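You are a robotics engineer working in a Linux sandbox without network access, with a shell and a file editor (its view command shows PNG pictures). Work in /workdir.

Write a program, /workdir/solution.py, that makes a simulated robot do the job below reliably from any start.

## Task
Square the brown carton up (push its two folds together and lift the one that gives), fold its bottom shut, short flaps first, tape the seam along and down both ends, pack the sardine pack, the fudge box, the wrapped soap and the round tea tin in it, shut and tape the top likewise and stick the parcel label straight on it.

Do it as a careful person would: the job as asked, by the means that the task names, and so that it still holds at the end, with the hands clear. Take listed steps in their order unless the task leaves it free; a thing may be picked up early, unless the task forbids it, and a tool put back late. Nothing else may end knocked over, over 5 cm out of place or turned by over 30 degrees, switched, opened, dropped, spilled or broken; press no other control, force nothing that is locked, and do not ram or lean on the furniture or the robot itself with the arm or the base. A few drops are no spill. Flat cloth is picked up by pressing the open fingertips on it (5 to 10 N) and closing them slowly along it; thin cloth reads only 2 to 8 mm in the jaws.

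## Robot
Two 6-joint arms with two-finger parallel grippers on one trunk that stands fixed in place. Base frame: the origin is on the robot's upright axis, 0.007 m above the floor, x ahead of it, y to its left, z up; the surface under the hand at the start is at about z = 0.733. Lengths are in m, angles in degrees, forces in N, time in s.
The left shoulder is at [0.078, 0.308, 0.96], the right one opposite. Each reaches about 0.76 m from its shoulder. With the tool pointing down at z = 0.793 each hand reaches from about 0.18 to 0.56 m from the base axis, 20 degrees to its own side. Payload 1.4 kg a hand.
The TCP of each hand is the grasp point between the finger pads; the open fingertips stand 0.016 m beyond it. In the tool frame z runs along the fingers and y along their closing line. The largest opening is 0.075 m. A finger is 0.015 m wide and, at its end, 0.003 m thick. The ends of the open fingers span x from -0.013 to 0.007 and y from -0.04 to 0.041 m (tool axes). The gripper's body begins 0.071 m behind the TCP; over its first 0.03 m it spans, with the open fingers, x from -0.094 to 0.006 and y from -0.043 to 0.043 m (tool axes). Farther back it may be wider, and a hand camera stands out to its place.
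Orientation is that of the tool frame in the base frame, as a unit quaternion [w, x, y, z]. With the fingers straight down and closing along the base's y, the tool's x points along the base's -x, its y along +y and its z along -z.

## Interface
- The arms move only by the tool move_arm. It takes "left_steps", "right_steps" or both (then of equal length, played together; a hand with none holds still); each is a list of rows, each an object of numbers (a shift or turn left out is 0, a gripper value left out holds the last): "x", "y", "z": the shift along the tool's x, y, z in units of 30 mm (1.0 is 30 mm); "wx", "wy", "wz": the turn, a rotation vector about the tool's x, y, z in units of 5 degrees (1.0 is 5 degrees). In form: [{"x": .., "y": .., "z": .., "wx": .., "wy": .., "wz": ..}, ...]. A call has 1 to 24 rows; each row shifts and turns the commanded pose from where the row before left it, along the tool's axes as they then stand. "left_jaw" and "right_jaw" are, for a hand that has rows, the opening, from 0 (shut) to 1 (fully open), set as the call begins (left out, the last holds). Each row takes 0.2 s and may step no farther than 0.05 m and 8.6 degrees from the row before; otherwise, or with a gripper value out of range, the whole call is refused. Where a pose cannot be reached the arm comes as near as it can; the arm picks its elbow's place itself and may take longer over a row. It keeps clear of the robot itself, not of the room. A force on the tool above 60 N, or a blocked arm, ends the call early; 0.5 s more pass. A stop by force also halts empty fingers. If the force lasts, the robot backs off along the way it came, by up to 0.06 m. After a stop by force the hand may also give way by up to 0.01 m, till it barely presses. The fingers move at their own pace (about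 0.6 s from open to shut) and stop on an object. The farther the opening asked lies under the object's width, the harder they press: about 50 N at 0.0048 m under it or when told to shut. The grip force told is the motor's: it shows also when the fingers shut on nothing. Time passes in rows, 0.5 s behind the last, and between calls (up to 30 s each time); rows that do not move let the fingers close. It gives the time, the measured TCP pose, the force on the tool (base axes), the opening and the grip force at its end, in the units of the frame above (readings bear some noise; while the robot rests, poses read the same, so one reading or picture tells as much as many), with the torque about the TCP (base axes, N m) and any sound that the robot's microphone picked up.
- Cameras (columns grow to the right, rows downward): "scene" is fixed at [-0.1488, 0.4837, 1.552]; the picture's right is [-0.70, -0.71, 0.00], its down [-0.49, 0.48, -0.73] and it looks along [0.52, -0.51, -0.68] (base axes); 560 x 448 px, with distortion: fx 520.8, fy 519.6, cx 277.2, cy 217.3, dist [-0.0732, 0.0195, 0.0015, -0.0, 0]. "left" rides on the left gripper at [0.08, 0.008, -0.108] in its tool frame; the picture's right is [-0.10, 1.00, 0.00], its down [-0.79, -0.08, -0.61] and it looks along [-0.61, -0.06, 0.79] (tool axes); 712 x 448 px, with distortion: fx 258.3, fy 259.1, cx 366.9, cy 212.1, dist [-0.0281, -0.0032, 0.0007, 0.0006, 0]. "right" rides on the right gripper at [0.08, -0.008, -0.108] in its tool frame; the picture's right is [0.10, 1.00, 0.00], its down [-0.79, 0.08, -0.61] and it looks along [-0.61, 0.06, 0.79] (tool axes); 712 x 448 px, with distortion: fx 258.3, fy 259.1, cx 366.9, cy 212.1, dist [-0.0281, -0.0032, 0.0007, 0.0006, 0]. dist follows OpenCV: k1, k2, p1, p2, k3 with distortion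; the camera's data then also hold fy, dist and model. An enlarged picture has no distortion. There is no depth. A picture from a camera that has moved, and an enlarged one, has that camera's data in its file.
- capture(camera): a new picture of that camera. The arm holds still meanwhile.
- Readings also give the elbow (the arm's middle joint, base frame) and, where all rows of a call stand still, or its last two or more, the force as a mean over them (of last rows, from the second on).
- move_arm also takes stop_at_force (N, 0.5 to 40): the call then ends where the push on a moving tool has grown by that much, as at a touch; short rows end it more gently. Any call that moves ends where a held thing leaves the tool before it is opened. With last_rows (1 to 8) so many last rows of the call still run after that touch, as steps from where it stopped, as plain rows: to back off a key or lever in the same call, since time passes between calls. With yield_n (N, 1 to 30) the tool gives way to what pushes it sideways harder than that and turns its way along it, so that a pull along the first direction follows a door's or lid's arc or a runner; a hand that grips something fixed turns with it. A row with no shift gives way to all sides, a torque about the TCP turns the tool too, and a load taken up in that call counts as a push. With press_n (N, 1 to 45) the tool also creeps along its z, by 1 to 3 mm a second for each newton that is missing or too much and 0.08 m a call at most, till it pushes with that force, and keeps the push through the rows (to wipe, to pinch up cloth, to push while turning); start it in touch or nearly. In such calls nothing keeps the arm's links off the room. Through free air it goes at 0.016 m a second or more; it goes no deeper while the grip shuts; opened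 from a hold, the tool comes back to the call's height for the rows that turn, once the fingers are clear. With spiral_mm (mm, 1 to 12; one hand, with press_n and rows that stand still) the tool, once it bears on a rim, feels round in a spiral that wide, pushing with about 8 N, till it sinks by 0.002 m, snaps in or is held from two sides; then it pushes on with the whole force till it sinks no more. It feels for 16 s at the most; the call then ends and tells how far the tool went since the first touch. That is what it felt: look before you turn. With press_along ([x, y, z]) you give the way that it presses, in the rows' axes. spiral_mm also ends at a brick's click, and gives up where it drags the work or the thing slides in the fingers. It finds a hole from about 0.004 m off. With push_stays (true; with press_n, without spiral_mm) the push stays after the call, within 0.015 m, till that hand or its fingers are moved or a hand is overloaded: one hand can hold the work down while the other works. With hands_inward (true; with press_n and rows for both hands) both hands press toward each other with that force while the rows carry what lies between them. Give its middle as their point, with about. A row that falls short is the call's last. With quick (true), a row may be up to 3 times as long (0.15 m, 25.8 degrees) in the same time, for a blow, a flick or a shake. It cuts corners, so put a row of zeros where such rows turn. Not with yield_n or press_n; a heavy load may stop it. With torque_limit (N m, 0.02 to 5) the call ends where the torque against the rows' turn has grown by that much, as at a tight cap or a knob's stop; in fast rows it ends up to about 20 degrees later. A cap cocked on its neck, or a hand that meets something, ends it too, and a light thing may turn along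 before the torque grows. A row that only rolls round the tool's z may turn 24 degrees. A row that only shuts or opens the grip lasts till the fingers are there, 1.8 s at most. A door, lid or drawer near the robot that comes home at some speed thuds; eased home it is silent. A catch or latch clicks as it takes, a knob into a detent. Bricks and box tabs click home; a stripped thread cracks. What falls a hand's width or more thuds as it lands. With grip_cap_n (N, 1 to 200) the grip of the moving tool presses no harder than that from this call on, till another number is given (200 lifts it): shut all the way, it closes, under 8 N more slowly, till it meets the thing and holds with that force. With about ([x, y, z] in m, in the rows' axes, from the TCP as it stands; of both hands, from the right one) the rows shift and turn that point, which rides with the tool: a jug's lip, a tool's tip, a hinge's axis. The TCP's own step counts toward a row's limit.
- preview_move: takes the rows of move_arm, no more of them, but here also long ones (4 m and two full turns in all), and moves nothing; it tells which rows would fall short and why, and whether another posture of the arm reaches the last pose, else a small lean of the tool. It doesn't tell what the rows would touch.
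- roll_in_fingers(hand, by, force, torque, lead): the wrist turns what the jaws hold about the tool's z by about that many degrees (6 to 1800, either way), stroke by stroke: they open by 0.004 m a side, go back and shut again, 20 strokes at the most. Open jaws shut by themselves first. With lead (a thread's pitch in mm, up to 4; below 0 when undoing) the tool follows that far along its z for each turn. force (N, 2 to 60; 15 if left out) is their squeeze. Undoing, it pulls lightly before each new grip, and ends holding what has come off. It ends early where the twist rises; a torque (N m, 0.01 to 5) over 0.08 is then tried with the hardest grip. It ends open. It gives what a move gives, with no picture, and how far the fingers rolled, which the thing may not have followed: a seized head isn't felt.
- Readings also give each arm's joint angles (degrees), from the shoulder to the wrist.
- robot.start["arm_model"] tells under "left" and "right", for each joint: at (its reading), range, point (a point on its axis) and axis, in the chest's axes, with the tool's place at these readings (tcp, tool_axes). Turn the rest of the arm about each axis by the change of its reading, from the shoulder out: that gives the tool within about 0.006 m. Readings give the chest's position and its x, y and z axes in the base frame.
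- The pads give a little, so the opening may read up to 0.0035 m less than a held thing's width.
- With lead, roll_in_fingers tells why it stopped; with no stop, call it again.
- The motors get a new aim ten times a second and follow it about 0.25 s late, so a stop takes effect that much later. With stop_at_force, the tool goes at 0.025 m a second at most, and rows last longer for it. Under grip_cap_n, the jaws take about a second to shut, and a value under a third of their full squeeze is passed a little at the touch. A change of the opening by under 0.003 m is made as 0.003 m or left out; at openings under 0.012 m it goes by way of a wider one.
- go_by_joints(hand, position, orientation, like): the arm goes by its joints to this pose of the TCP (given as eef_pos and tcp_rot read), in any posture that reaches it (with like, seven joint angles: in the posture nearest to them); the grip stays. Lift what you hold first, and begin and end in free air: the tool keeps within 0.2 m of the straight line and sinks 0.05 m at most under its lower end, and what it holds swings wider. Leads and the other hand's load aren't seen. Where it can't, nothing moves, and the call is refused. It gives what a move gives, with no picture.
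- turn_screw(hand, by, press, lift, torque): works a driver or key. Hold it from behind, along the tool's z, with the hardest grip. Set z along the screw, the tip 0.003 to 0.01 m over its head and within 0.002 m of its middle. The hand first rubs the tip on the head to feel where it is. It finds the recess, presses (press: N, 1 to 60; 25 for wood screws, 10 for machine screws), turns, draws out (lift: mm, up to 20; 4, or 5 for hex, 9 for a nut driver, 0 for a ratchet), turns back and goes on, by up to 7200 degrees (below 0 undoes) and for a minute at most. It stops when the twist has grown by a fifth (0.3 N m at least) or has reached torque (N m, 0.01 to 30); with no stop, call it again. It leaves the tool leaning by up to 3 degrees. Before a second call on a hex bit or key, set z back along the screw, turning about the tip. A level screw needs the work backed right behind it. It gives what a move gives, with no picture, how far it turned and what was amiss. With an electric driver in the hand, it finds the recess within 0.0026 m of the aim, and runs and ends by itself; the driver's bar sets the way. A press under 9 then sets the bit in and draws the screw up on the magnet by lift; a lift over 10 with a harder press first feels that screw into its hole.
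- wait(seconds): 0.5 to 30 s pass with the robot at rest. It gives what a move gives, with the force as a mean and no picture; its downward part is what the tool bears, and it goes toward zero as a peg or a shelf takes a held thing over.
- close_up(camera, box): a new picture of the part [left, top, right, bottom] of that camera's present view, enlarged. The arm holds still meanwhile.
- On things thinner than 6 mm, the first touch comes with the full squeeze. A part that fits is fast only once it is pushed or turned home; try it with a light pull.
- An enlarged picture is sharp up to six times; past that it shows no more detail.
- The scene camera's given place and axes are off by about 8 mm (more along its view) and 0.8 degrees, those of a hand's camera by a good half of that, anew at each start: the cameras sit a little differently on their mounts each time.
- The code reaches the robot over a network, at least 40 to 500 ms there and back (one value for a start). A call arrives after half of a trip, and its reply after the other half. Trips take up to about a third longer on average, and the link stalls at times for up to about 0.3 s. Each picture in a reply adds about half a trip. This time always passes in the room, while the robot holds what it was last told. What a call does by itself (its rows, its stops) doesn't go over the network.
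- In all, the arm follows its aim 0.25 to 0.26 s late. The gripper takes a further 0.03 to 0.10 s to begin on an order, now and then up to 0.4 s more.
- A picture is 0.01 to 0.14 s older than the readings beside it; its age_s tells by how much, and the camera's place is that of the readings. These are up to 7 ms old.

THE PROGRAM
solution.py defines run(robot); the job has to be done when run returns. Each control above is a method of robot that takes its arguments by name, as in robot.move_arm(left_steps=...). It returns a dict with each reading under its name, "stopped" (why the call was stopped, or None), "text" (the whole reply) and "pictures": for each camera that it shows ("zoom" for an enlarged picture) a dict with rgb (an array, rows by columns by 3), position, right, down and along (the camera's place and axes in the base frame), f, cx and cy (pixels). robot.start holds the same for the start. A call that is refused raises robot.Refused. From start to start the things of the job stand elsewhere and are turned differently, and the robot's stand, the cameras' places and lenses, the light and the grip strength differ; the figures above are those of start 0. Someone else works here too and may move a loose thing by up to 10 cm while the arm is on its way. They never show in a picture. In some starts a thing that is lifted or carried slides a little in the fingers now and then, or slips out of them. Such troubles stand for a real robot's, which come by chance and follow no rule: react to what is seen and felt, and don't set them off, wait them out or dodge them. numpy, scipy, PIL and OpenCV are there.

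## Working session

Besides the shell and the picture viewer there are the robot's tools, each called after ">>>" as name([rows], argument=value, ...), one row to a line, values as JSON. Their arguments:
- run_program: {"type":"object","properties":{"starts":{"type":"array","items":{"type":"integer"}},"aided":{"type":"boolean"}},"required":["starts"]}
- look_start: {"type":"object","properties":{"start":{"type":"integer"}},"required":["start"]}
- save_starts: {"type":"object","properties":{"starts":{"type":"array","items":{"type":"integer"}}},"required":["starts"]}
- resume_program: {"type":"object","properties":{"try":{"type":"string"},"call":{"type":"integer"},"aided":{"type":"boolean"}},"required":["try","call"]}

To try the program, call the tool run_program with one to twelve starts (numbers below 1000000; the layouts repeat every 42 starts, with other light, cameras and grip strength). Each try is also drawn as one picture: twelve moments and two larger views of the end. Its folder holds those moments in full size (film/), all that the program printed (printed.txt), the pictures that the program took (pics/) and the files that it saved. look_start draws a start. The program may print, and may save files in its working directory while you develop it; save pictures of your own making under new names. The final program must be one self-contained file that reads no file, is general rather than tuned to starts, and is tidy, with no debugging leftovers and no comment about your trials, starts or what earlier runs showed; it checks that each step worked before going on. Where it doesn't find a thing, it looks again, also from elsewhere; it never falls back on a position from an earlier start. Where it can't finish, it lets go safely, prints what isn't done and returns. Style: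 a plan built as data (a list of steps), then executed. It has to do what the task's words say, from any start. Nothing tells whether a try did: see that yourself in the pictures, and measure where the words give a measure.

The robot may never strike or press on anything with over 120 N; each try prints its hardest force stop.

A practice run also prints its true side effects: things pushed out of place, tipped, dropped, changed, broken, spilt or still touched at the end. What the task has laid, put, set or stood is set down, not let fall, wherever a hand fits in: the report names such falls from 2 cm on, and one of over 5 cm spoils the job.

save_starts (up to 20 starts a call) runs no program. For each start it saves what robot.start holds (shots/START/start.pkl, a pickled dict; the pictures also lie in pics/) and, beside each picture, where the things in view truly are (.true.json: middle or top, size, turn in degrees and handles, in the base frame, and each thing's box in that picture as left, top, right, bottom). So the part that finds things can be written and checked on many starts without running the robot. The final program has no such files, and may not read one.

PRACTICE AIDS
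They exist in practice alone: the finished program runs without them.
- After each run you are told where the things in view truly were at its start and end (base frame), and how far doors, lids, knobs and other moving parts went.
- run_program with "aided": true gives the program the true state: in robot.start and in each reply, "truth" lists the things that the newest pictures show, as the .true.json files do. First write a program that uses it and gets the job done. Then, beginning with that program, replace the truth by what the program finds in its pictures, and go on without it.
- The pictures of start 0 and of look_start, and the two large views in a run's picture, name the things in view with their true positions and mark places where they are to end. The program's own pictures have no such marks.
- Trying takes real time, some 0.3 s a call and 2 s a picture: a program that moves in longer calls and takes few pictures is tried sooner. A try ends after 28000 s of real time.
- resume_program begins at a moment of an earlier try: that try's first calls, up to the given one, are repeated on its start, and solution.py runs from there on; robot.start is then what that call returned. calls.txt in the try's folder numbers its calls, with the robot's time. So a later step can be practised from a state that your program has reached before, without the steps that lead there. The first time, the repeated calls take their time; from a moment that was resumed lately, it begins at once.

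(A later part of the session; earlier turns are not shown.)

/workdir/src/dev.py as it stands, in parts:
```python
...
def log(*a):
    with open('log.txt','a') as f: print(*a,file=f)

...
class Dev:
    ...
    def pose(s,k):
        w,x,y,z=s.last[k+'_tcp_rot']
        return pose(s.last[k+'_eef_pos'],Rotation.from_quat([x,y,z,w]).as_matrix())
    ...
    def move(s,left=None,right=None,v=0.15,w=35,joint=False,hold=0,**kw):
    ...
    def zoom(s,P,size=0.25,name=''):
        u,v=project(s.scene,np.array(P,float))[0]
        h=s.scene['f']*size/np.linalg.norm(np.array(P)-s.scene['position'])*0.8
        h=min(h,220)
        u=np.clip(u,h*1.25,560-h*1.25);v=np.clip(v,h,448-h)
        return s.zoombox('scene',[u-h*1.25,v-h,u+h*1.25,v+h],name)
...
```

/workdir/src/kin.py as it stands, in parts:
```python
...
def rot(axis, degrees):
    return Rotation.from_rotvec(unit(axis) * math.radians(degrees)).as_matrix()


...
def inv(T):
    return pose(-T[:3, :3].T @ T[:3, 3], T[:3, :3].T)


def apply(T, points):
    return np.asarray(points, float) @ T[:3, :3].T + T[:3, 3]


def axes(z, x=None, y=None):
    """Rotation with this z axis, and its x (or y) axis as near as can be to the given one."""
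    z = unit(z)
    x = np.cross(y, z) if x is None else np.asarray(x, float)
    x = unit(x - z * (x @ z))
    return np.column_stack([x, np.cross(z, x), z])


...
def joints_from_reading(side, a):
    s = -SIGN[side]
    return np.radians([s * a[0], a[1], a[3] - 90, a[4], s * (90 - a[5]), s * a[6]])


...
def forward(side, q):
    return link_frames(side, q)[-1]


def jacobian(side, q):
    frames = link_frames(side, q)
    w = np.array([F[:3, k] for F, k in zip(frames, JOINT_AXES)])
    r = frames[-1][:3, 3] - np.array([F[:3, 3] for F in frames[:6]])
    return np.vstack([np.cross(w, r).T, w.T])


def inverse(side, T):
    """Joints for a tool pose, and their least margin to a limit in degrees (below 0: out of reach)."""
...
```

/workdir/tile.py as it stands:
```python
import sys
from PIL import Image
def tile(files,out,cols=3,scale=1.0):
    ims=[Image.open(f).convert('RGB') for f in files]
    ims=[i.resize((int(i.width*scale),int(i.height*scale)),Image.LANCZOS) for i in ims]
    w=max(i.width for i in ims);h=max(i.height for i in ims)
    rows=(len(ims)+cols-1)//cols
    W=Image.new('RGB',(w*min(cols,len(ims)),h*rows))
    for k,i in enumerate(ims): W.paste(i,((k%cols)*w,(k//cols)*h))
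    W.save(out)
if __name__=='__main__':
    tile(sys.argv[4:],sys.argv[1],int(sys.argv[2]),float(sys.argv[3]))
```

```bash
cd /workdir && cat src/dev.py && cat solution.py && cat dry.py && cat L.sh
```

```text
"""development-only helpers"""
import os, time, pickle, json
import numpy as np
from PIL import Image
from kin import *
np.set_printoptions(precision=4, suppress=True, linewidth=170)

def log(*a):
    with open('log.txt','a') as f: print(*a,file=f)

def project(p,P):
    P=np.atleast_2d(P)-p['position']
    c=np.c_[P@p['right'],P@p['down'],P@p['along']]
    x,y=c[:,0]/c[:,2],c[:,1]/c[:,2]
    if p.get('dist') is not None:
        k1,k2,p1,p2,k3=p['dist'];r2=x*x+y*y;g=1+k1*r2+k2*r2*r2+k3*r2**3
        x,y=x*g+2*p1*x*y+p2*(r2+2*x*x),y*g+p1*(r2+2*y*y)+2*p2*x*y
    return np.c_[p['f']*x+p['cx'],p.get('fy',p['f'])*y+p['cy']]

class Dev:
    def __init__(s,robot,state=None):
        s.r=robot; s.last=robot.start; s.n=0; s.shots=0; s.T={}
        if state:
            s.__dict__.update(pickle.load(open('/workdir/runs/'+state,'rb')))
        else:
            s.cmd={k:s.pose(k) for k in SIDES}
            s.scene={k:v for k,v in robot.start['pictures']['scene'].items() if k!='rgb'}
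        s.note(robot.start)
    def note(s,r):
        if 'left_eef_pos' in r: s.last={k:v for k,v in r.items() if k!='pictures'}
        for t in r.get('truth',[]): s.T[t['name'].replace('brown carton ','')]=dict(t,n=s.n)
    def save(s):
        pickle.dump({k:v for k,v in s.__dict__.items() if k!='r'},open(f'st{s.n}.pkl','wb'))
    def call(s,name,**k):
        s.n+=1
        r=getattr(s.r,name)(**k); s.note(r)
        ex=[l for l in r['text'].split('\n') if not l.startswith(('time','stops so far','stopped in','left_','right_','chest','taken')) and 'joints allow' not in l and 'times; it has' not in l]
        if ex or r['stopped']: log('  call',s.n,name,r['stopped'],ex)
        return r
    def pose(s,k):
        w,x,y,z=s.last[k+'_tcp_rot']
        return pose(s.last[k+'_eef_pos'],Rotation.from_quat([x,y,z,w]).as_matrix())
    def q(s,k): return joints_from_reading(k,s.last[k+'_joint angles'])
    def jgo(s,k,T):
        x,y,z,w=Rotation.from_matrix(T[:3,:3]).as_quat()
        r=s.call('go_by_joints',hand=k,position=[float(v) for v in T[:3,3]],orientation=[float(v) for v in (w,x,y,z)])
        s.cmd[k]=T.copy(); s.save(); return r
    def rows(s,paths,**kw):
        n=len(next(iter(paths.values())))
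        for k,P in paths.items():
            m=min(inverse(k,T)[1] for T in P)
            if m<0:
                log('  OUT OF REACH',s.n,k,round(m,1),np.degrees(inverse(k,P[-1])[0]).round())
                if m<-3 and type(s.r).__name__!='Fake': raise SystemError('reach')
        for i in range(0,n,24):
            a={}
            for k,P in paths.items():
                rows=[]
                for T in P[i:i+24]:
                    D=inv(s.cmd[k])@T
                    v=np.r_[D[:3,3]/0.03,np.degrees(logm(D[:3,:3]))/5]
                    rows.append(dict(zip(('x','y','z','wx','wy','wz'),map(float,v)))); s.cmd[k]=T
                a[k+'_steps']=rows
            r=s.call('move_arm',**a,**kw)
            if r['stopped']:
                for k in SIDES: s.cmd[k]=s.pose(k)
                s.save(); return r
            s.save()
        return r
    def move(s,left=None,right=None,v=0.15,w=35,joint=False,hold=0,**kw):
        goals={k:(g if isinstance(g,list) else [g]) for k,g in (('left',left),('right',right)) if g is not None}
        paths={k:[] for k in goals}; cur=dict(s.cmd)
        for i in range(len(next(iter(goals.values())))):
            def at(k,u):
                if joint and u<1:
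                    a,b=inverse(k,cur[k])[0],inverse(k,goals[k][i])[0]
                    return forward(k,a+u*(b-a))
                return blend(cur[k],goals[k][i],u)
            n=1
            for k in goals:
                P=[at(k,u) for u in np.linspace(0,1,11)]
                for A,B in zip(P,P[1:]):
                    d,a=gap(A,B); n=max(n,math.ceil(10*d/(v*.2)-1e-6),math.ceil(10*a/(w*.2)-1e-6))
            for k in goals:
                paths[k]+=[at(k,(j+1)/n) for j in range(n)]
            for k in goals: cur[k]=goals[k][i]
        for k in goals: paths[k]+=[paths[k][-1]]*hold
        return s.rows(paths,**kw)
    def jaw(s,k,val,n=1,**kw):
        return s.rows({k:[s.cmd[k]]*n},**{k+'_jaw':val},**kw)
    def by(s,k,d):
        T=s.cmd[k].copy(); T[:3,3]+=d; return T
    def keep(s,p,name):
        s.shots+=1
        fn=f's{s.n:03d}_{name}'
        Image.fromarray(p['rgb']).save(fn+'.png')
        pickle.dump(dict(pic=p,last=s.last,cmd=s.cmd,T=s.T),open(fn+'.pkl','wb')); s.save(); return p
    def cap(s,cam,name=''):
        return s.keep(s.call('capture',camera=cam)['pictures'][cam],cam+name)
    def zoombox(s,cam,box,name=''):
        return s.keep(s.call('close_up',camera=cam,box=[int(b) for b in box])['pictures']['zoom'],'z'+cam+name)
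    def zoom(s,P,size=0.25,name=''):
        u,v=project(s.scene,np.array(P,float))[0]
        h=s.scene['f']*size/np.linalg.norm(np.array(P)-s.scene['position'])*0.8
        h=min(h,220)
        u=np.clip(u,h*1.25,560-h*1.25);v=np.clip(v,h,448-h)
        return s.zoombox('scene',[u-h*1.25,v-h,u+h*1.25,v+h],name)
    def show(s,k,tag=''):
        T=s.pose(k)
        log(s.n,tag,k,'pos',T[:3,3],'err mm',((T[:3,3]-s.cmd[k][:3,3])*1000).round(1),'deg',np.degrees(logm(T[:3,:3]@s.cmd[k][:3,:3].T)).round(1),'F',s.last[k+'_contact_force'],'M',s.last[k+'_moment'],'w',s.last[k+'_grip_width'],s.last[k+'_gripper_force'])
    def angles(s,tag=''):
        c=s.T['brown carton']
        log(s.n,tag,'t',s.last['time'],c['centre'],c['yaw'],c['tilt'],' '.join(''.join(w[0] for w in k.split())+'=%d'%t['now']+('?' if t['n']!=s.n else '') for k,t in sorted(s.T.items(),key=lambda kt:kt[0].split()[::-1]) if 'now' in t))
    def settle(s,k,T,n=3,tol=0.002):
        """correct the command till the reading is at T"""
        for i in range(n):
            M=s.pose(k); e=T[:3,3]-M[:3,3]
            if np.linalg.norm(e)<tol: break
            C=s.cmd[k].copy(); C[:3,3]+=e; C[:3,:3]=T[:3,:3]@M[:3,:3].T@C[:3,:3]
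            s.move(**{k:C})
def tip(p,R,o=(-0.003,0,0.016)):
    return pose(np.asarray(p)-R@np.array(o),R)
K=np.array([80,80,80,10,10,10.])
def push(k,T,F,o=(-0.003,0,0.016)):
    q,m=inverse(k,T); F=np.asarray(F,float)
    tau=jacobian(k,q).T@np.r_[F,np.cross(T[:3,:3]@np.array(o),F)]
    return forward(k,q+tau/K)
def felt(d,k,o=(-0.003,0,0.016)):
    q=d.q(k); J=jacobian(k,q); r=d.pose(k)[:3,:3]@np.array(o)
    Jp=J[:3]+np.cross(J[3:].T,r).T
    w=1/np.array([.35,2,1.4,.3,.3,.3])
    return np.linalg.lstsq(Jp.T*w[:,None],w*K*(q-inverse(k,d.cmd[k])[0]),rcond=None)[0]
def sh(d,k,tag=''):
    T=d.pose(k)
    log(d.n,tag,k[0],'tip',(apply(T,[-0.003,0,0.016])*1000).round(0),'dq',np.degrees(d.q(k)-inverse(k,d.cmd[k])[0]).round(1),'felt',felt(d,k).round(1),'F',d.last[k+'_contact_force'],'w',d.last[k+'_grip_width'])
def jsettle(d,k,T,n=3,tol=0.0015):
    qd=inverse(k,T)[0]
    for i in range(n):
        e=qd-d.q(k); g=gap(d.pose(k),T)
        if g[0]<tol and g[1]<0.6: break
        d.move(**{k:forward(k,inverse(k,d.cmd[k])[0]+e)})
import sys; sys.path.insert(0,'/workdir/src')
from dev import *
def run(robot):
    d=Dev(robot); zt=d.zt=0.749
    G=pose([0.348,-0.614,zt+0.029],rot(Z,3))@pose([0.1405,-0.0495,0])
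    GT=d.GT=pose([-0.190,0.030,-0.008],axes(-Z,X))
    T=G@GT
    def gun(tag=''):
        g=d.T.get('blue tape gun')
        if g is None: return
        G=d.pose('right')@inv(GT); P=apply(G,[[-0.1405,0.0495,0],[-0.234,0.0326,0]])
        log(d.n,tag,'roller',(G[:3,3]*1000).round(),'cmd',((d.cmd['right']@inv(GT))[:3,3]*1000).round(),'felt',felt(d,'right',inv(GT)[:3,3]).round(1),'true-pred',((np.array([g['centre'],g['handles'][0]])-P)*1000).round().astype(int).tolist(),g['foot_top_z'][0],g['n']==d.n,d.last['right_grip_width'])
    d.move(right=pose([0,0,0.07])@T,joint=True,right_jaw=0.7); jsettle(d,'right',pose([0,0,0.07])@T)
    d.move(right=d.by('right',[0,0,-0.065]),v=0.06); jsettle(d,'right',T); gun()
    d.jaw('right',0,4); gun()
    d.move(right=pose([0,0,0.12])@T,v=0.1); gun()
    d.cap('right')
    A=pose([0.54,-0.52,zt],rot(Z,-5))
    def at(y,z,beta): return A@pose([0,y,z],axes(-X,-Z)@rot(Z,-beta))@GT
    def go(y,z,b,v=0.06): d.move(right=at(y,z,b),v=v); gun((y,z,b))
    d.move(right=at(0,0.14,-30),left=pose([0.42,-0.1,1.0],axes([0.5,-1,-0.9],-Z)),joint=True); gun(); 
    P=[0.52,-0.48,0.8]
    def look():
        p=d.cap('left'); u,v=project(p,P)[0]; h=50
        d.zoombox('left',[u-h*1.59,v-h,u+h*1.59,v+h])
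    for z in (0.06,0.03,0.01): go(0,z,-30)
    look()
    for y in (0.02,0.04,0.06): go(y,0.01,-30)
    look()
    for z in (0.03,0.06,0.08): go(0.06,z,-30)
    look()
    for y in (0.08,0.10,0.12): go(y,0.08,-30)
    look()
    for b in (0,30,50,70): 
        go(0.12,0.08,b)
        if b>0: look()
    go(0.16,0.08,70); look()
"""dry-run solution.py against an ideal robot: only reach is checked"""
import sys,os,pickle,json; sys.path.insert(0,'/workdir/src'); sys.path.insert(0,'/workdir')
import dev; from dev import *
st=pickle.load(open(f'/workdir/shots/{sys.argv[1]}/start.pkl','rb'))
st['truth']=[t for c in ('scene','left','right') for t in json.load(open(f'/workdir/shots/{sys.argv[1]}/pics/000_{c}.true.json'))['things']]
class Fake: start=st
os.makedirs('/tmp/dry',exist_ok=True); os.chdir('/tmp/dry'); open('log.txt','w')
oi=Dev.__init__
def init(s,robot,state=None):
    if state: robot.start={}
    oi(s,robot,state)
Dev.__init__=init
def call(s,name,**k):
    s.n+=1
    for h in SIDES:
        T=s.cmd[h]; x,y,z,w=Rotation.from_matrix(T[:3,:3]).as_quat(); q=np.degrees(inverse(h,T)[0]); g=-SIGN[h]
        s.last[h+'_eef_pos']=T[:3,3]; s.last[h+'_tcp_rot']=[w,x,y,z]; s.last[h+'_joint angles']=[g*q[0],q[1],0,q[2]+90,q[3],90-g*q[4],g*q[5]]
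    return dict(stopped=None,text='',pictures=dict(st['pictures'],zoom=st['pictures']['scene']))
Dev.call=call; Dev.save=lambda s:0; Dev.keep=lambda s,p,n:p
import solution; solution.run(Fake())
print('dry:',[l.strip() for l in open('log.txt') if 'REACH' in l])
#!/bin/bash
# show log of the last run and tile its shots: L.sh cols scale pattern
R=$(ls -d /workdir/runs/* | sort -V | tail -1); echo $R; cat $R/log.txt 2>/dev/null | cut -c1-${W:-260}; tail -5 $R/printed.txt 2>/dev/null| cut -c1-300
F=$(ls $R/s[0-9]*${3}*.png 2>/dev/null | sort -V)
[ -n "$F" ] && python3 /workdir/tile.py /workdir/v/a.png ${1:-3} ${2:-1} $F && echo $F | sed "s#$R/##g"
```

View /workdir/start0/pics/000_scene.png

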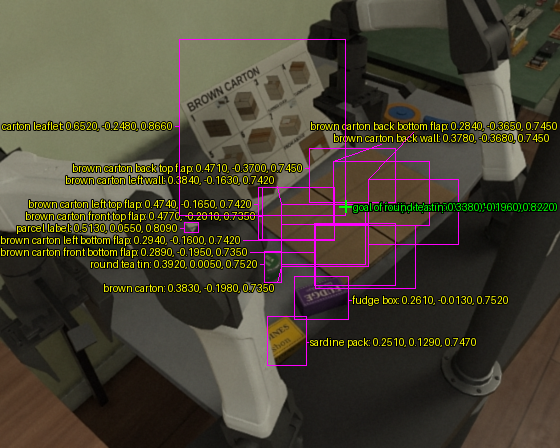

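```bash
cd /workdir && python3 - <<'E'
import json
for s in range(20):
    T={}
    for c in ('scene','left','right'):
        for t in json.load(open(f'shots/{s}/pics/000_{c}.true.json'))['things']: T[t['name']]=t
    if s==0:
        for k,t in T.items(): print(k,{a:b for a,b in t.items() if a not in('name','box')})
    def f(n):
        m=[t for k,t in T.items() if n in k]
        if not m: return '-'
        t=m[0]; c=t.get('centre') or t.get('top'); return '%s(%.2f,%.2f,%d)'%(n[:5],c[0],c[1],t.get('yaw',0))
    print(s,' '.join(f(n) for n in ('brown carton','tape gun','sardine','fudge','soap','tea','parcel label','leaflet','scale','book')))
E
```

```text
brown carton {'centre': [0.383, -0.198, 0.735], 'size': [0.24, 0.101, 0.004], 'yaw': -92.0, 'tilt': 0, 'foot_top_z': [0.733, 0.737]}
sardine pack {'centre': [0.251, 0.129, 0.747], 'size': [0.112, 0.06, 0.027], 'yaw': -98.0, 'tilt': 0, 'foot_top_z': [0.733, 0.761]}
brown carton inside {'top': [0.338, -0.196, 0.822], 'size': [0.228, 0.158], 'yaw': -92.0}
fudge box {'centre': [0.261, -0.013, 0.752], 'size': [0.094, 0.045, 0.038], 'yaw': 67.0, 'tilt': 0, 'foot_top_z': [0.733, 0.772]}
wrapped soap {'centre': [0.414, 0.101, 0.747], 'size': [0.072, 0.046, 0.027], 'yaw': -79.0, 'tilt': 0, 'foot_top_z': [0.733, 0.76]}
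round tea tin {'centre': [0.392, 0.005, 0.752], 'size': [0.054, 0.054, 0.038], 'yaw': -177.0, 'tilt': 0, 'foot_top_z': [0.733, 0.771]}
parcel label {'centre': [0.513, 0.055, 0.809], 'size': [0.076, 0.114, 0.0], 'yaw': -103.0, 'tilt': 0, 'foot_top_z': [0.808, 0.809]}
brown carton back wall {'centre': [0.378, -0.368, 0.745], 'moves': 'turns', 'axis': [-1.0, 0.03, 0.0], 'pivot': [0.374, -0.488, 0.743], 'now': 178.0, 'shut_open': [90.0, 0.0]}
brown carton left wall {'centre': [0.384, -0.163, 0.742], 'moves': 'turns', 'axis': [-1.0, 0.03, 0.0], 'pivot': [0.381, -0.248, 0.743], 'now': 2.0, 'shut_open': [90.0, 0.0]}
brown carton back top flap {'centre': [0.471, -0.37, 0.745], 'handles': [[0.506, -0.372, 0.745]], 'moves': 'turns', 'axis': [0.03, 1.0, 0.0], 'pivot': [0.428, -0.369, 0.745], 'now': 0.0, 'shut_open': [90.0, 0.0]}
brown carton back bottom flap {'centre': [0.284, -0.365, 0.745], 'handles': [[0.248, -0.403, 0.745]], 'moves': 'turns', 'axis': [-0.03, -1.0, 0.0], 'pivot': [0.327, -0.366, 0.745], 'now': 0.0, 'shut_open': [90.0, 0.0]}
brown carton front top flap {'centre': [0.477, -0.201, 0.735], 'handles': [[0.511, -0.202, 0.735]], 'moves': 'turns', 'axis': [-0.03, -1.0, 0.0], 'pivot': [0.433, -0.199, 0.735], 'now': 0.0, 'shut_open': [90.0, 0.0]}
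brown carton front bottom flap {'centre': [0.289, -0.195, 0.735], 'handles': [[0.256, -0.155, 0.735]], 'moves': 'turns', 'axis': [0.03, 1.0, 0.0], 'pivot': [0.332, -0.196, 0.735], 'now': 0.0, 'shut_open': [90.0, 0.0]}
brown carton left top flap {'centre': [0.474, -0.165, 0.742], 'handles': [[0.509, -0.167, 0.742]], 'moves': 'turns', 'axis': [0.03, 1.0, -0.03], 'pivot': [0.431, -0.164, 0.742], 'now': 0.0, 'shut_open': [90.0, 0.0]}
brown carton left bottom flap {'centre': [0.294, -0.16, 0.742], 'handles': [[0.258, -0.186, 0.743]], 'moves': 'turns', 'axis': [-0.03, -1.0, 0.03], 'pivot': [0.337, -0.161, 0.742], 'now': 0.0, 'shut_open': [90.0, 0.0]}
carton leaflet {'centre': [0.652, -0.248, 0.866], 'size': [0.42, 0.193, 0.265], 'yaw': -84.0, 'tilt': 0, 'foot_top_z': [0.733, 0.999]}
0 brown(0.38,-0.20,-92) - sardi(0.25,0.13,-98) fudge(0.26,-0.01,67) soap(0.41,0.10,-79) tea(0.39,0.01,-177) parce(0.51,0.06,-103) leafl(0.65,-0.25,-84) - -
1 brown(0.40,-0.28,-116) - sardi(0.44,0.08,-23) fudge(0.35,0.19,84) soap(0.43,-0.03,-56) tea(0.30,-0.04,50) parce(0.56,0.01,-112) - - -
2 brown(0.30,-0.27,-106) tape (0.31,-0.66,-17) sardi(0.39,0.08,143) fudge(0.29,-0.02,-29) soap(0.43,-0.06,-154) tea(0.53,0.15,78) parce(0.55,-0.09,-105) - - -
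3 brown(0.31,-0.28,-82) - sardi(0.36,0.13,136) fudge(0.37,-0.08,-121) soap(0.29,-0.02,72) tea(0.51,0.09,-80) parce(0.54,-0.08,-112) - - -
4 brown(0.37,-0.16,-95) - sardi(0.26,0.20,-78) fudge(0.46,0.23,163) soap(0.34,0.00,1) tea(0.23,0.04,-100) parce(0.52,0.09,-95) - - -
5 brown(0.56,-0.23,-107) - sardi(0.45,0.19,-41) fudge(0.44,0.03,-14) soap(0.58,0.09,36) tea(0.58,-0.06,-117) parce(0.69,-0.03,-107) - - -
6 brown(0.41,-0.28,-107) tape (0.50,-0.60,-7) sardi(0.36,0.15,-134) fudge(0.27,0.03,44) soap(0.38,-0.05,175) tea(0.59,0.16,154) parce(0.56,0.02,-100) - - -
7 brown(0.46,-0.33,-98) - sardi(0.41,0.12,166) fudge(0.41,-0.11,57) soap(0.45,0.00,-86) tea(0.29,-0.15,-127) parce(0.56,-0.03,-104) - - -
8 brown(0.33,-0.21,-94) - sardi(0.41,0.17,-162) fudge(0.31,0.01,-29) soap(0.30,0.20,178) tea(0.47,-0.06,175) parce(0.48,0.04,-94) - - -
9 brown(0.44,-0.02,-98) - sardi(0.34,0.22,-174) fudge(0.32,0.34,26) soap(0.44,0.26,-89) tea(0.52,0.31,-158) parce(0.58,0.17,-56) - - -
10 brown(0.47,-0.16,-55) - sardi(0.40,0.13,79) fudge(0.27,0.10,62) soap(0.32,0.26,180) tea(0.41,0.01,96) parce(0.52,0.12,-54) - - -
11 brown(0.46,-0.10,-84) - sardi(0.38,0.26,-39) fudge(0.41,0.13,-41) soap(0.51,0.23,94) tea(0.31,0.08,33) parce(0.60,0.17,-84) - - -
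12 brown(0.45,-0.29,-93) - sardi(0.31,0.10,137) fudge(0.31,-0.04,-48) soap(0.42,0.20,130) tea(0.41,0.09,-66) parce(0.57,0.01,-104) - - -
13 brown(0.50,-0.19,-110) - sardi(0.43,0.18,80) fudge(0.33,0.06,-62) soap(0.54,0.13,-97) tea(0.45,0.03,-163) parce(0.62,0.04,-90) - - -
14 brown(0.41,-0.09,-79) - sardi(0.27,0.28,-163) fudge(0.28,0.15,172) soap(0.40,0.21,-60) tea(0.36,0.08,110) parce(0.50,0.27,-97) - - -
15 brown(0.54,-0.14,-87) - sardi(0.30,0.25,162) fudge(0.33,0.01,166) soap(0.42,0.17,-177) tea(0.52,0.05,-48) parce(0.55,0.19,-80) - - -
16 brown(0.51,-0.19,-122) - sardi(0.46,0.21,99) fudge(0.39,0.09,1) soap(0.56,0.27,-67) tea(0.52,0.03,166) parce(0.65,0.11,-82) - - -
17 brown(0.37,-0.28,-93) - sardi(0.28,0.11,50) fudge(0.35,0.00,3) soap(0.30,0.23,-102) tea(0.39,0.09,100) parce(0.51,0.04,-92) - - -
18 brown(0.34,-0.18,-62) - sardi(0.23,0.27,-86) fudge(0.35,0.16,-98) soap(0.23,-0.00,105) tea(0.31,0.02,176) parce(0.48,0.07,-88) - - -
19 brown(0.42,-0.14,-109) - sardi(0.40,0.22,-123) fudge(0.28,0.13,77) soap(0.55,0.26,10) tea(0.38,0.09,163) parce(0.50,0.10,-89) - - -
```

```bash
cd /workdir && cat runs/013_start4/log.txt | cut -c1-220 | head -16 && python3 - <<'E'
import sys; sys.path.insert(0,'src')
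from dev import *
import glob,re
for n in range(1,22):
    try: s=pickle.load(open(f'runs/013_start4/st{n}.pkl','rb'))
    except: continue
    q=joints_from_reading('right',s['last']['right_joint angles']); qc=inverse('right',s['cmd']['right'])[0]
    print(n,np.degrees(qc).round(),np.degrees(q-qc).round(1),s['last']['right_contact_force'],s['last']['right_moment'])
E
```

```text
  OUT OF REACH 2 right -0.3 [-60.  33.   7.  51.   0. 118.]
  OUT OF REACH 3 right -0.3 [-60.  41.  12.  39.   0. 118.]
  OUT OF REACH 4 right -0.5 [-60.  41.  12.  37.   0. 119.]
  OUT OF REACH 5 right -0.7 [-60.  41.  12.  38.   1. 119.]
  OUT OF REACH 6 right -1.0 [-60.  41.  12.  38.   0. 119.]
  call 7 move_arm None ['right hand out of reach, approached as far as the arm can: row 1 (row 1: joint 6 at its end (1 is at the shoulder); short by 0.004 m and 1.0 degrees)']
7  roller [ 490. -658.  779.] cmd [ 488. -656.  766.] felt [-2.1  0.8  1.9] true-pred [[1, 2, 0], [1, -1, 0]] 0.749 True 0.053
  OUT OF REACH 7 right -1.0 [-60.  41.  12.  38.   0. 119.]
8  roller [ 490. -659.  779.] cmd [ 488. -656.  766.] felt [-2.5  0.8  2.3] true-pred [[0, 11, 1], [2, 4, 1]] 0.749 True 0.0217
  OUT OF REACH 8 right -0.7 [-60.  29.  -1.  62.   0. 117.]
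9  roller [ 483. -651.  859.] cmd [ 491. -656.  898.] felt [ 0.6 -0.9 -2.3] true-pred [[-2, 8, -1], [0, 1, -1]] 0.827 True 0.0217
12  roller [ 500. -498.  831.] cmd [ 540. -520.  889.] felt [ 0.  -2.2 -7.1] true-pred [[-9, 0, 0], [-6, 4, -2]] 0.81 True 0.0217
13 (0, 0.06, -30) roller [ 502. -500.  772.] cmd [ 540. -520.  809.] felt [-5.4  0.8  0.5] true-pred [[-9, 1, 1], [-6, 5, -2]] 0.753 True 0.0217
14 (0, 0.03, -30) roller [ 518. -509.  761.] cmd [ 540. -520.  779.] felt [-4.7  0.5  1.3] true-pred [[-9, 2, 2], [-5, 5, -1]] 0.744 True 0.0217
15 (0, 0.01, -30) roller [ 532. -518.  760.] cmd [ 540. -520.  759.] felt [-3.1 -0.3  1.2] true-pred [[-9, 1, 2], [-6, 5, 0]] 0.745 True 0.0217
18 (0.02, 0.01, -30) roller [ 537. -500.  760.] cmd [ 542. -500.  759.] felt [ 3.8 -3.8 -5.1] true-pred [[-8, 2, 2], [-5, 5, 0]] 0.745 True 0.0217
1 [-52.  30.   5.  55.   0. 111.] [ 0.1 -0.7 -1.5  1.  -0.6 -1. ] [0.9, 0.1, 3.2] [0.01, 0.16, 0.1]
2 [-60.  32.   6.  52.  -0. 117.] [ 0.5 -0.9 -1.8  1.6 -0.4 -1.2] [-0.8, -1.2, 2.9] [0.08, 0.0, 0.07]
3 [-60.  33.   7.  51.   0. 118.] [ 0.6 -0.6 -2.3  1.9 -0.6 -1.4] [1.4, 0.7, 2.3] [0.03, 0.15, 0.08]
4 [-60.  41.  12.  39.   0. 118.] [ 0.3 -1.  -1.4  1.8 -0.5 -1.5] [1.1, -0.2, 2.7] [0.02, 0.15, 0.04]
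5 [-60.  41.  12.  37.   0. 119.] [ 0.2 -0.9 -1.5  1.7 -0.6 -1.7] [0.6, -0.7, 3.1] [0.06, 0.07, 0.09]
6 [-60.  41.  12.  38.   1. 119.] [-0.  -0.8 -1.6  1.3 -0.5 -1.9] [0.8, -3.3, 4.7] [0.15, 0.07, 0.09]
7 [-60.  41.  12.  38.   0. 119.] [-0.3 -0.6 -1.7  0.9 -0.4 -2.2] [1.2, -3.7, 4.9] [0.13, 0.15, 0.11]
8 [-60.  41.  12.  38.   0. 119.] [-0.4 -0.6 -1.6  0.9  0.1 -1.8] [2.0, 0.1, 3.3] [-0.09, 0.29, -0.02]
9 [-60.  29.  -1.  62.   0. 117.] [-0.2  3.1  1.7 -1.5 -1.3 -0.4] [2.1, 0.1, -7.8] [-0.16, 0.18, -0.09]
10 [-60.  29.  -1.  62.   0. 117.] [-0.2  3.1  1.7 -1.5 -1.3 -0.4] [2.1, 0.1, -7.8] [-0.16, 0.18, -0.09]
11 [-28.  12.  26. -18.  11.   3.] [-1.1  2.1  0.9  4.9  0.4  1.3] [9.4, -5.1, -3.0] [0.05, -0.08, -0.13]
12 [-19.   7.  34. -41.  14. -30.] [-1.1  1.5  1.9  6.4  1.   3.6] [9.6, -3.4, -3.8] [0.3, 0.06, -0.1]
13 [-19.  18.  42. -61.  14. -30.] [-0.9 -1.   2.1  6.6  1.2  2.7] [0.9, -1.0, 0.7] [0.36, 0.02, -0.06]
14 [-19.  24.  44. -68.  14. -30.] [-0.9 -1.4  1.5  4.   1.2  2. ] [0.4, -1.0, 3.0] [0.25, 0.08, 0.0]
15 [-19.  28.  44. -73.  14. -30.] [-0.9 -1.7  1.   1.4  1.2  1. ] [0.1, -0.7, 3.5] [0.11, 0.17, -0.04]
16 [-19.  28.  44. -73.  14. -30.] [-0.9 -1.7  1.   1.4  1.2  1. ] [0.1, -0.7, 3.5] [0.11, 0.17, -0.04]
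17 [-19.  28.  44. -73.  14. -30.] [-0.9 -1.7  1.   1.4  1.2  1. ] [0.1, -0.7, 3.5] [0.11, 0.17, -0.04]
18 [-16.  28.  45. -73.  11. -30.] [-1.1 -1.1  0.8  0.6  2.3  0.6] [1.9, -1.9, 2.2] [0.05, 0.02, 0.1]
19 [-13.  27.  46. -74.   8. -30.] [-1.2 -0.7  0.9 -0.1  2.4  0.2] [4.0, -2.5, -0.1] [0.02, 0.0, 0.08]
20 [ -9.  27.  47. -74.   4. -30.] [-1.1 -0.4  1.5 -1.2  2.3 -0.2] [4.5, -2.2, -1.2] [-0.04, 0.05, 0.1]
21 [ -9.  27.  47. -74.   4. -30.] [-1.1 -0.4  1.5 -1.2  2.3 -0.2] [4.5, -2.2, -1.2] [-0.04, 0.05, 0.1]
```

```bash
cd /workdir && ls runs/013_start4/*.png | head -30; python3 tile.py v/a.png 3 0.7 $(ls runs/013_start4/s0*.png | sort -V | head -6)
```

```text
runs/013_start4/film.png
runs/013_start4/s010_right.png
runs/013_start4/s016_left.png
runs/013_start4/s017_zleft.png
runs/013_start4/s021_left.png
runs/013_start4/s022_zleft.png
runs/013_start4/s026_left.png
runs/013_start4/s027_zleft.png
runs/013_start4/s031_left.png
runs/013_start4/s032_zleft.png
runs/013_start4/s035_left.png
runs/013_start4/s036_zleft.png
runs/013_start4/s038_left.png
runs/013_start4/s039_zleft.png
runs/013_start4/s041_left.png
runs/013_start4/s042_zleft.png
runs/013_start4/s044_left.png
runs/013_start4/s045_zleft.png
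```

View /workdir/v/a.png

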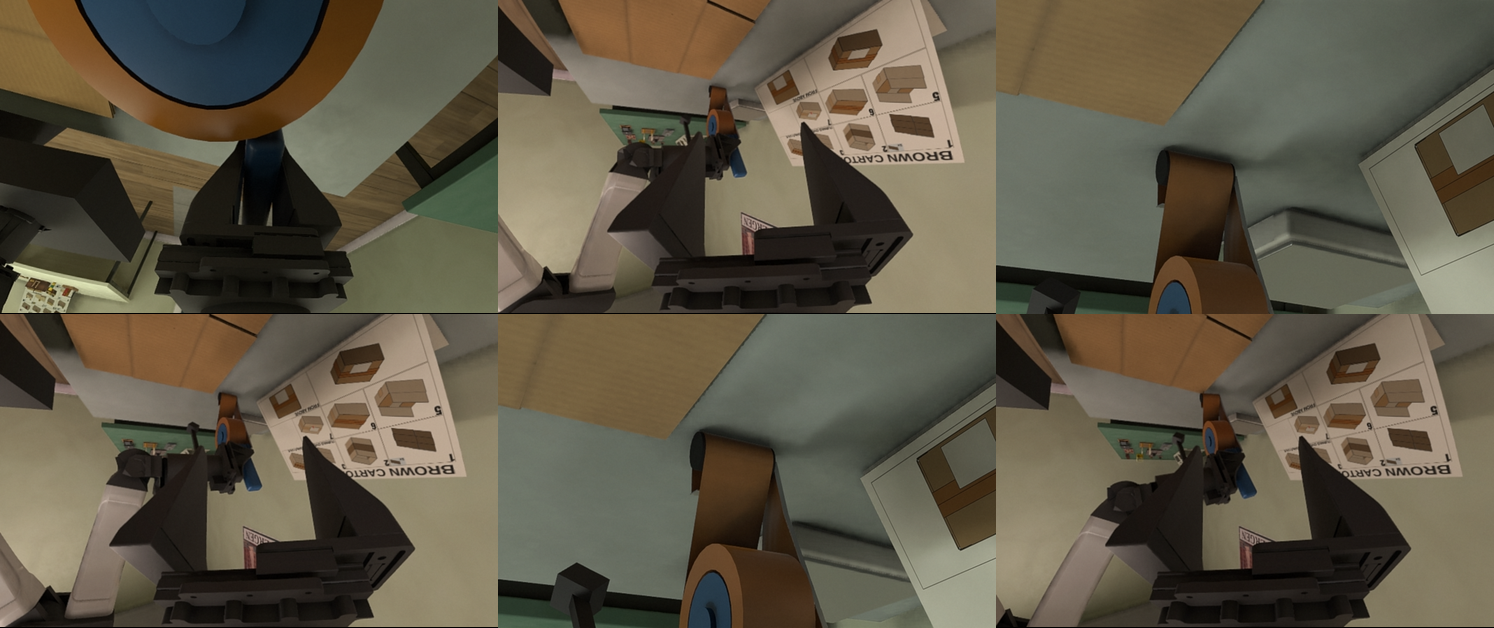

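```bash
cd /workdir && cat >> src/dev.py <<'E'
def loads(k,T,L):
    """command for pose T when the tool must exert forces F at tool points o: L=[(F,o),..]"""
    q,m=inverse(k,T); w=np.zeros(6)
    for F,o in L:
        F=np.asarray(F,float); w+=np.r_[F,np.cross(T[:3,:3]@np.array(o),F)]
    return forward(k,q+jacobian(k,q).T@w/K)
E
cat > solution.py <<'E'
import sys; sys.path.insert(0,'/workdir/src')
from dev import *
def run(robot):
    d=Dev(robot,'013_start4/st12.pkl'); zt=d.zt; GT=d.GT
    RO=inv(GT)[:3,3]; COM=apply(inv(GT),[-0.115,0.045,0])
    def gun(tag=''):
        G=d.pose('right')@inv(GT)
        log(d.n,tag,'roller',(apply(inv(A),G[:3,3])*1000).round(),'dq',np.degrees(d.q('right')-inverse('right',d.cmd['right'])[0]).round(1),d.last['right_contact_force'],d.T['brown carton']['centre'],d.T['back top flap']['now'])
    C=pose([0.37,-0.16,zt+0.014],rot(Z,-5)); A=C@pose([0.095,-0.26,0])
    def at(y,z,beta,F=(0,0,0)): return loads('right',A@pose([0,y,z+0.013],axes(-X,-Z)@rot(Z,-beta))@GT,[((0,0,3.7),COM),(A[:3,:3]@np.array(F),RO)])
    def go(y,z,b,F=(0,0,0),v=0.06): d.move(right=at(y,z,b,F),v=v); gun((y,z,b,F))
    d.move(right=at(0,0.08,-30),left=pose([0.30,0.0,0.95],axes([0.7,-1,-0.8],Z*-1)),joint=True); gun(); 
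    P=apply(A,[0,0.05,0.02])
    def look(n=''):
        T=d.pose('left'); 
        p=dict(position=apply(T,[0.08,0.008,-0.108]),right=T[:3,:3]@[-0.1,1,0],down=T[:3,:3]@[-.79,-.08,-.61],along=T[:3,:3]@[-.61,-.06,.79],f=258,cx=367,cy=212)
        d.zoom(P,0.2)
    go(0,0.02,-30); go(0,0,-30); go(0,0,-30,(0,0,-4)); look()
    go(0,0.03,-30); look()
    go(0,0,-30,(0,0,-8)); look()
    for y in (0.02,0.04,0.06): go(y,0,-30,(0,2,-8))
    look()
    go(0.06,0.03,-30); look()
E
python3 dry.py 4
```

```text
dry: []
```

>>> resume_program(try="013_start4", call=12, aided=true)

```text
start 4: the program ran to its end; ended at 48 s after 15 calls; force stops 0; side effects: gift gun is still touched; picture: runs/014_start4/film.png
truly, at the start (base frame, m): brown carton middle [0.371, -0.158, 0.751], turned -95.0 degrees; sardine pack middle [0.264, 0.197, 0.763], turned -78.0 degrees; brown carton inside top [0.327, -0.154, 0.838], turned -95.0 degrees; fudge box middle [0.458, 0.225, 0.767], turned 163.0 degrees; wrapped soap middle [0.337, 0.0, 0.763], turned 1.0 degrees; round tea tin middle [0.233, 0.04, 0.77], turned -100.0 degrees; parcel label middle [0.519, 0.09, 0.825], turned -95.0 degrees; brown carton left bottom flap middle [0.285, -0.115, 0.758], turned to 0.0 degrees (shut 90.0, open 0.0); brown carton front bottom flap middle [0.278, -0.149, 0.751], turned to 0.0 degrees (shut 90.0, open 0.0); brown carton left wall middle [0.374, -0.123, 0.758], turned to 2.0 degrees (shut 90.0, open 0.0); brown carton back bottom flap middle [0.262, -0.318, 0.761], turned to 0.0 degrees (shut 90.0, open 0.0); brown carton left top flap middle [0.464, -0.131, 0.758], turned to 0.0 degrees (shut 90.0, open 0.0); brown carton front top flap middle [0.464, -0.166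, 0.751], turned to 0.0 degrees (shut 90.0, open 0.0); brown carton back wall middle [0.355, -0.327, 0.761], turned to 178.0 degrees (shut 90.0, open 0.0); brown carton right bottom flap middle [0.263, -0.354, 0.754], turned to -0.0 degrees (shut 90.0, open 0.0); brown carton right wall middle [0.352, -0.362, 0.754], turned to 2.0 degrees (shut 90.0, open 0.0)
truly, at the end (base frame, m): brown carton middle [0.371, -0.158, 0.751], turned -95.0 degrees; sardine pack middle [0.264, 0.197, 0.763], turned -78.0 degrees; brown carton inside top [0.327, -0.154, 0.838], turned -95.0 degrees; fudge box middle [0.458, 0.225, 0.767], turned 163.0 degrees; wrapped soap middle [0.337, 0.0, 0.763], turned 1.0 degrees; round tea tin middle [0.233, 0.04, 0.77], turned -100.0 degrees; parcel label middle [0.519, 0.09, 0.825], turned -95.0 degrees; blue tape gun middle [0.427, -0.339, 0.943], turned -98.0 degrees; brown carton left bottom flap middle [0.285, -0.115, 0.758], turned to 0.0 degrees (shut 90.0, open 0.0); brown carton back top flap middle [0.449, -0.336, 0.761], turned to 0.4 degrees (shut 90.0, open 0.0); brown carton left wall middle [0.374, -0.123, 0.758], turned to 2.0 degrees (shut 90.0, open 0.0); brown carton right top flap middle [0.442, -0.37, 0.754], turned to -0.0 degrees (shut 90.0, open 0.0); brown carton back wall middle [0.355, -0.327, 0.761], turned to 178.0 degrees (shut 90.0, open 0.0); brown carton front bottom flap middle [0.278, -0.149, 0.751], turned to -0.0 degrees (shut 90.0, open 0.0); brown carton right wall middle [0.352, -0.362, 0.754], turned to 2.0 degrees (shut 90.0, open 0.0); brown carton front top flap middle [0.464, -0.166, 0.751], turned to 0.0 degrees (shut 90.0, open 0.0)
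truly, parts that move: brown carton left bottom flap turns from 90 (shut) to 0 (open) degrees: 0 at the start, 0 to 0 on the way, 0 at the end; brown carton front bottom flap turns from 90 (shut) to 0 (open) degrees: 0 at the start, 0 to 0 on the way, -0 at the end; brown carton left wall turns from 90 (shut) to 0 (open) degrees: 2 at the start, 2 to 2 on the way, 2 at the end; brown carton back bottom flap turns from 90 (shut) to 0 (open) degrees: 0 at the start, 0 to 0 on the way, 0 at the end; brown carton left top flap turns from 90 (shut) to 0 (open) degrees: 0 at the start, 0 to 0 on the way, 0 at the end; brown carton front top flap turns from 90 (shut) to 0 (open) degrees: 0 at the start, 0 to 0 on the way, 0 at the end; brown carton back wall turns from 90 (shut) to 0 (open) degrees: 178 at the start, 178 to 178 on the way, 178 at the end; brown carton right bottom flap turns from 90 (shut) to 0 (open) degrees: -0 at the start, -0 to -0 on the way, -0 at the end
```

```bash
cd /workdir && ./L.sh 3 0.8
```

```text
/workdir/runs/014_start4
13  roller [-9.  5. 84.] dq [-1.3 -0.3  1.6  7.9  2.8  3. ] [6.7, -2.5, -3.2] [0.371, -0.158, 0.751] 0.0
14 (0, 0.02, -30, (0, 0, 0)) roller [-10.   3.  29.] dq [-1.1 -1.5  2.   7.7  2.   2.8] [0.3, -2.0, 1.6] [0.371, -0.158, 0.751] 0.0
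15 (0, 0, -30, (0, 0, 0)) roller [-9.  3. 10.] dq [-1.1 -1.4  2.1  7.3  2.   2.8] [0.0, -0.9, 2.7] [0.371, -0.158, 0.752] 0.0
16 (0, 0, -30, (0, 0, -4)) roller [-14.   3.   4.] dq [-1.2 -1.4  1.8  0.6  2.1  0.7] [0.1, -1.3, 1.0] [0.371, -0.158, 0.755] 0.4
18 (0, 0.03, -30, (0, 0, 0)) roller [-16.   3.  31.] dq [-1.1 -0.3  4.3  4.1  2.   2.7] [-1.2, -1.2, -8.9] [0.371, -0.158, 0.751] 0.4
20 (0, 0, -30, (0, 0, -8)) roller [-15.  -0.   3.] dq [-1.3 -2.2  0.8 -4.5  2.1 -1.9] [0.0, -0.4, 6.8] [0.371, -0.158, 0.755] 0.4
22 (0.02, 0, -30, (0, 2, -8)) roller [-12.  26.   3.] dq [-1.5 -2.   1.3 -5.   1.6 -4.2] [0.8, -3.0, 2.4] [0.371, -0.158, 0.755] 0.4
23 (0.04, 0, -30, (0, 2, -8)) roller [-13.  45.   4.] dq [-1.6 -2.4  2.  -4.9  2.2 -4.1] [-0.5, -2.3, 2.9] [0.371, -0.158, 0.755] 0.4
24 (0.06, 0, -30, (0, 2, -8)) roller [-16.  67.   4.] dq [-1.1 -3.1  2.9 -4.7  1.7 -3.8] [-1.4, -2.9, 1.5] [0.371, -0.158, 0.755] 0.4
26 (0.06, 0.03, -30, (0, 0, 0)) roller [-15.  63.  32.] dq [-0.2 -0.4  4.3  3.7  1.6  2.7] [0.2, -0.4, -9.9] [0.371, -0.158, 0.751] 0.4
s017_zscene.png s019_zscene.png s021_zscene.png s025_zscene.png s027_zscene.png
```

View /workdir/v/a.png

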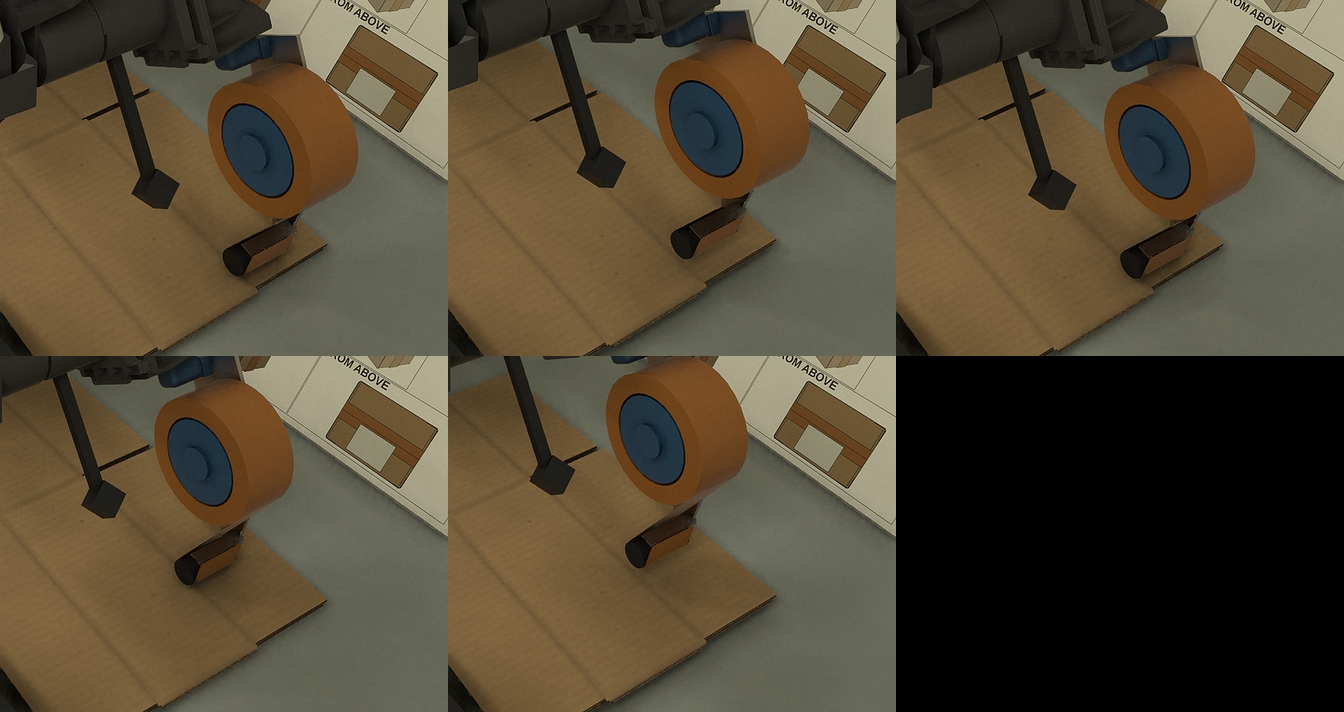

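```bash
cd /workdir && cat > solution.py <<'E'
import sys; sys.path.insert(0,'/workdir/src')
from dev import *
def run(robot):
    d=Dev(robot,'014_start4/st13.pkl'); zt=d.zt; GT=d.GT
    RO=inv(GT)[:3,3]; COM=apply(inv(GT),[-0.115,0.045,0])
    def gun(tag=''):
        G=d.pose('right')@inv(GT)
        log(d.n,tag,'roller',(apply(inv(A),G[:3,3])*1000).round(),'dq',np.degrees(d.q('right')-inverse('right',d.cmd['right'])[0]).round(1),d.last['right_contact_force'],d.T['brown carton']['centre'],d.T['back top flap']['now'])
    C=pose([0.37,-0.16,zt+0.014],rot(Z,-5)); A=C@pose([0.105,-0.23,0])
    def at(y,z,beta,F=(0,0,0)): return loads('right',A@pose([0,y,z+0.013],axes(-X,-Z)@rot(Z,-beta))@GT,[((0,0,4.0),COM),(A[:3,:3]@np.array(F),RO)])
    def go(y,z,b,F=(0,0,0),v=0.06): d.move(right=at(y,z,b,F),v=v); gun((y,z,b,F))
    P=apply(A,[0,0.05,0.02])
    def look(n=''): d.zoom(P,0.2)
    go(0,0.02,-30); go(0,0,-30); go(0,0,-30,(0,0,-18)); go(0.03,0,-30,(0,2,-18)); go(0.03,0.02,-30); look()
    go(0.03,0.02,10); go(0.03,0,10); go(0.03,0,10,(0,0,-8)); go(0.06,0,10,(0,2,-8)); go(0.06,0.02,10); look()
    go(0.06,0.02,36); go(0.06,0,36); go(0.06,0,36,(0,0,-8)); look(); go(0.09,0,36,(0,2,-8)); go(0.09,0.02,36); look()
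    go(0.10,0.02,-30); look()
E
python3 dry.py 4
```

```text
dry: ['OUT OF REACH 26 right -3.5 [-39.  28.  57. -92.  34.  37.]', 'OUT OF REACH 27 right -2.2 [-39.  30.  58. -86.  34.  30.]', 'OUT OF REACH 30 right -0.1 [-34.  21.  61. -88.  29.  37.]']
```

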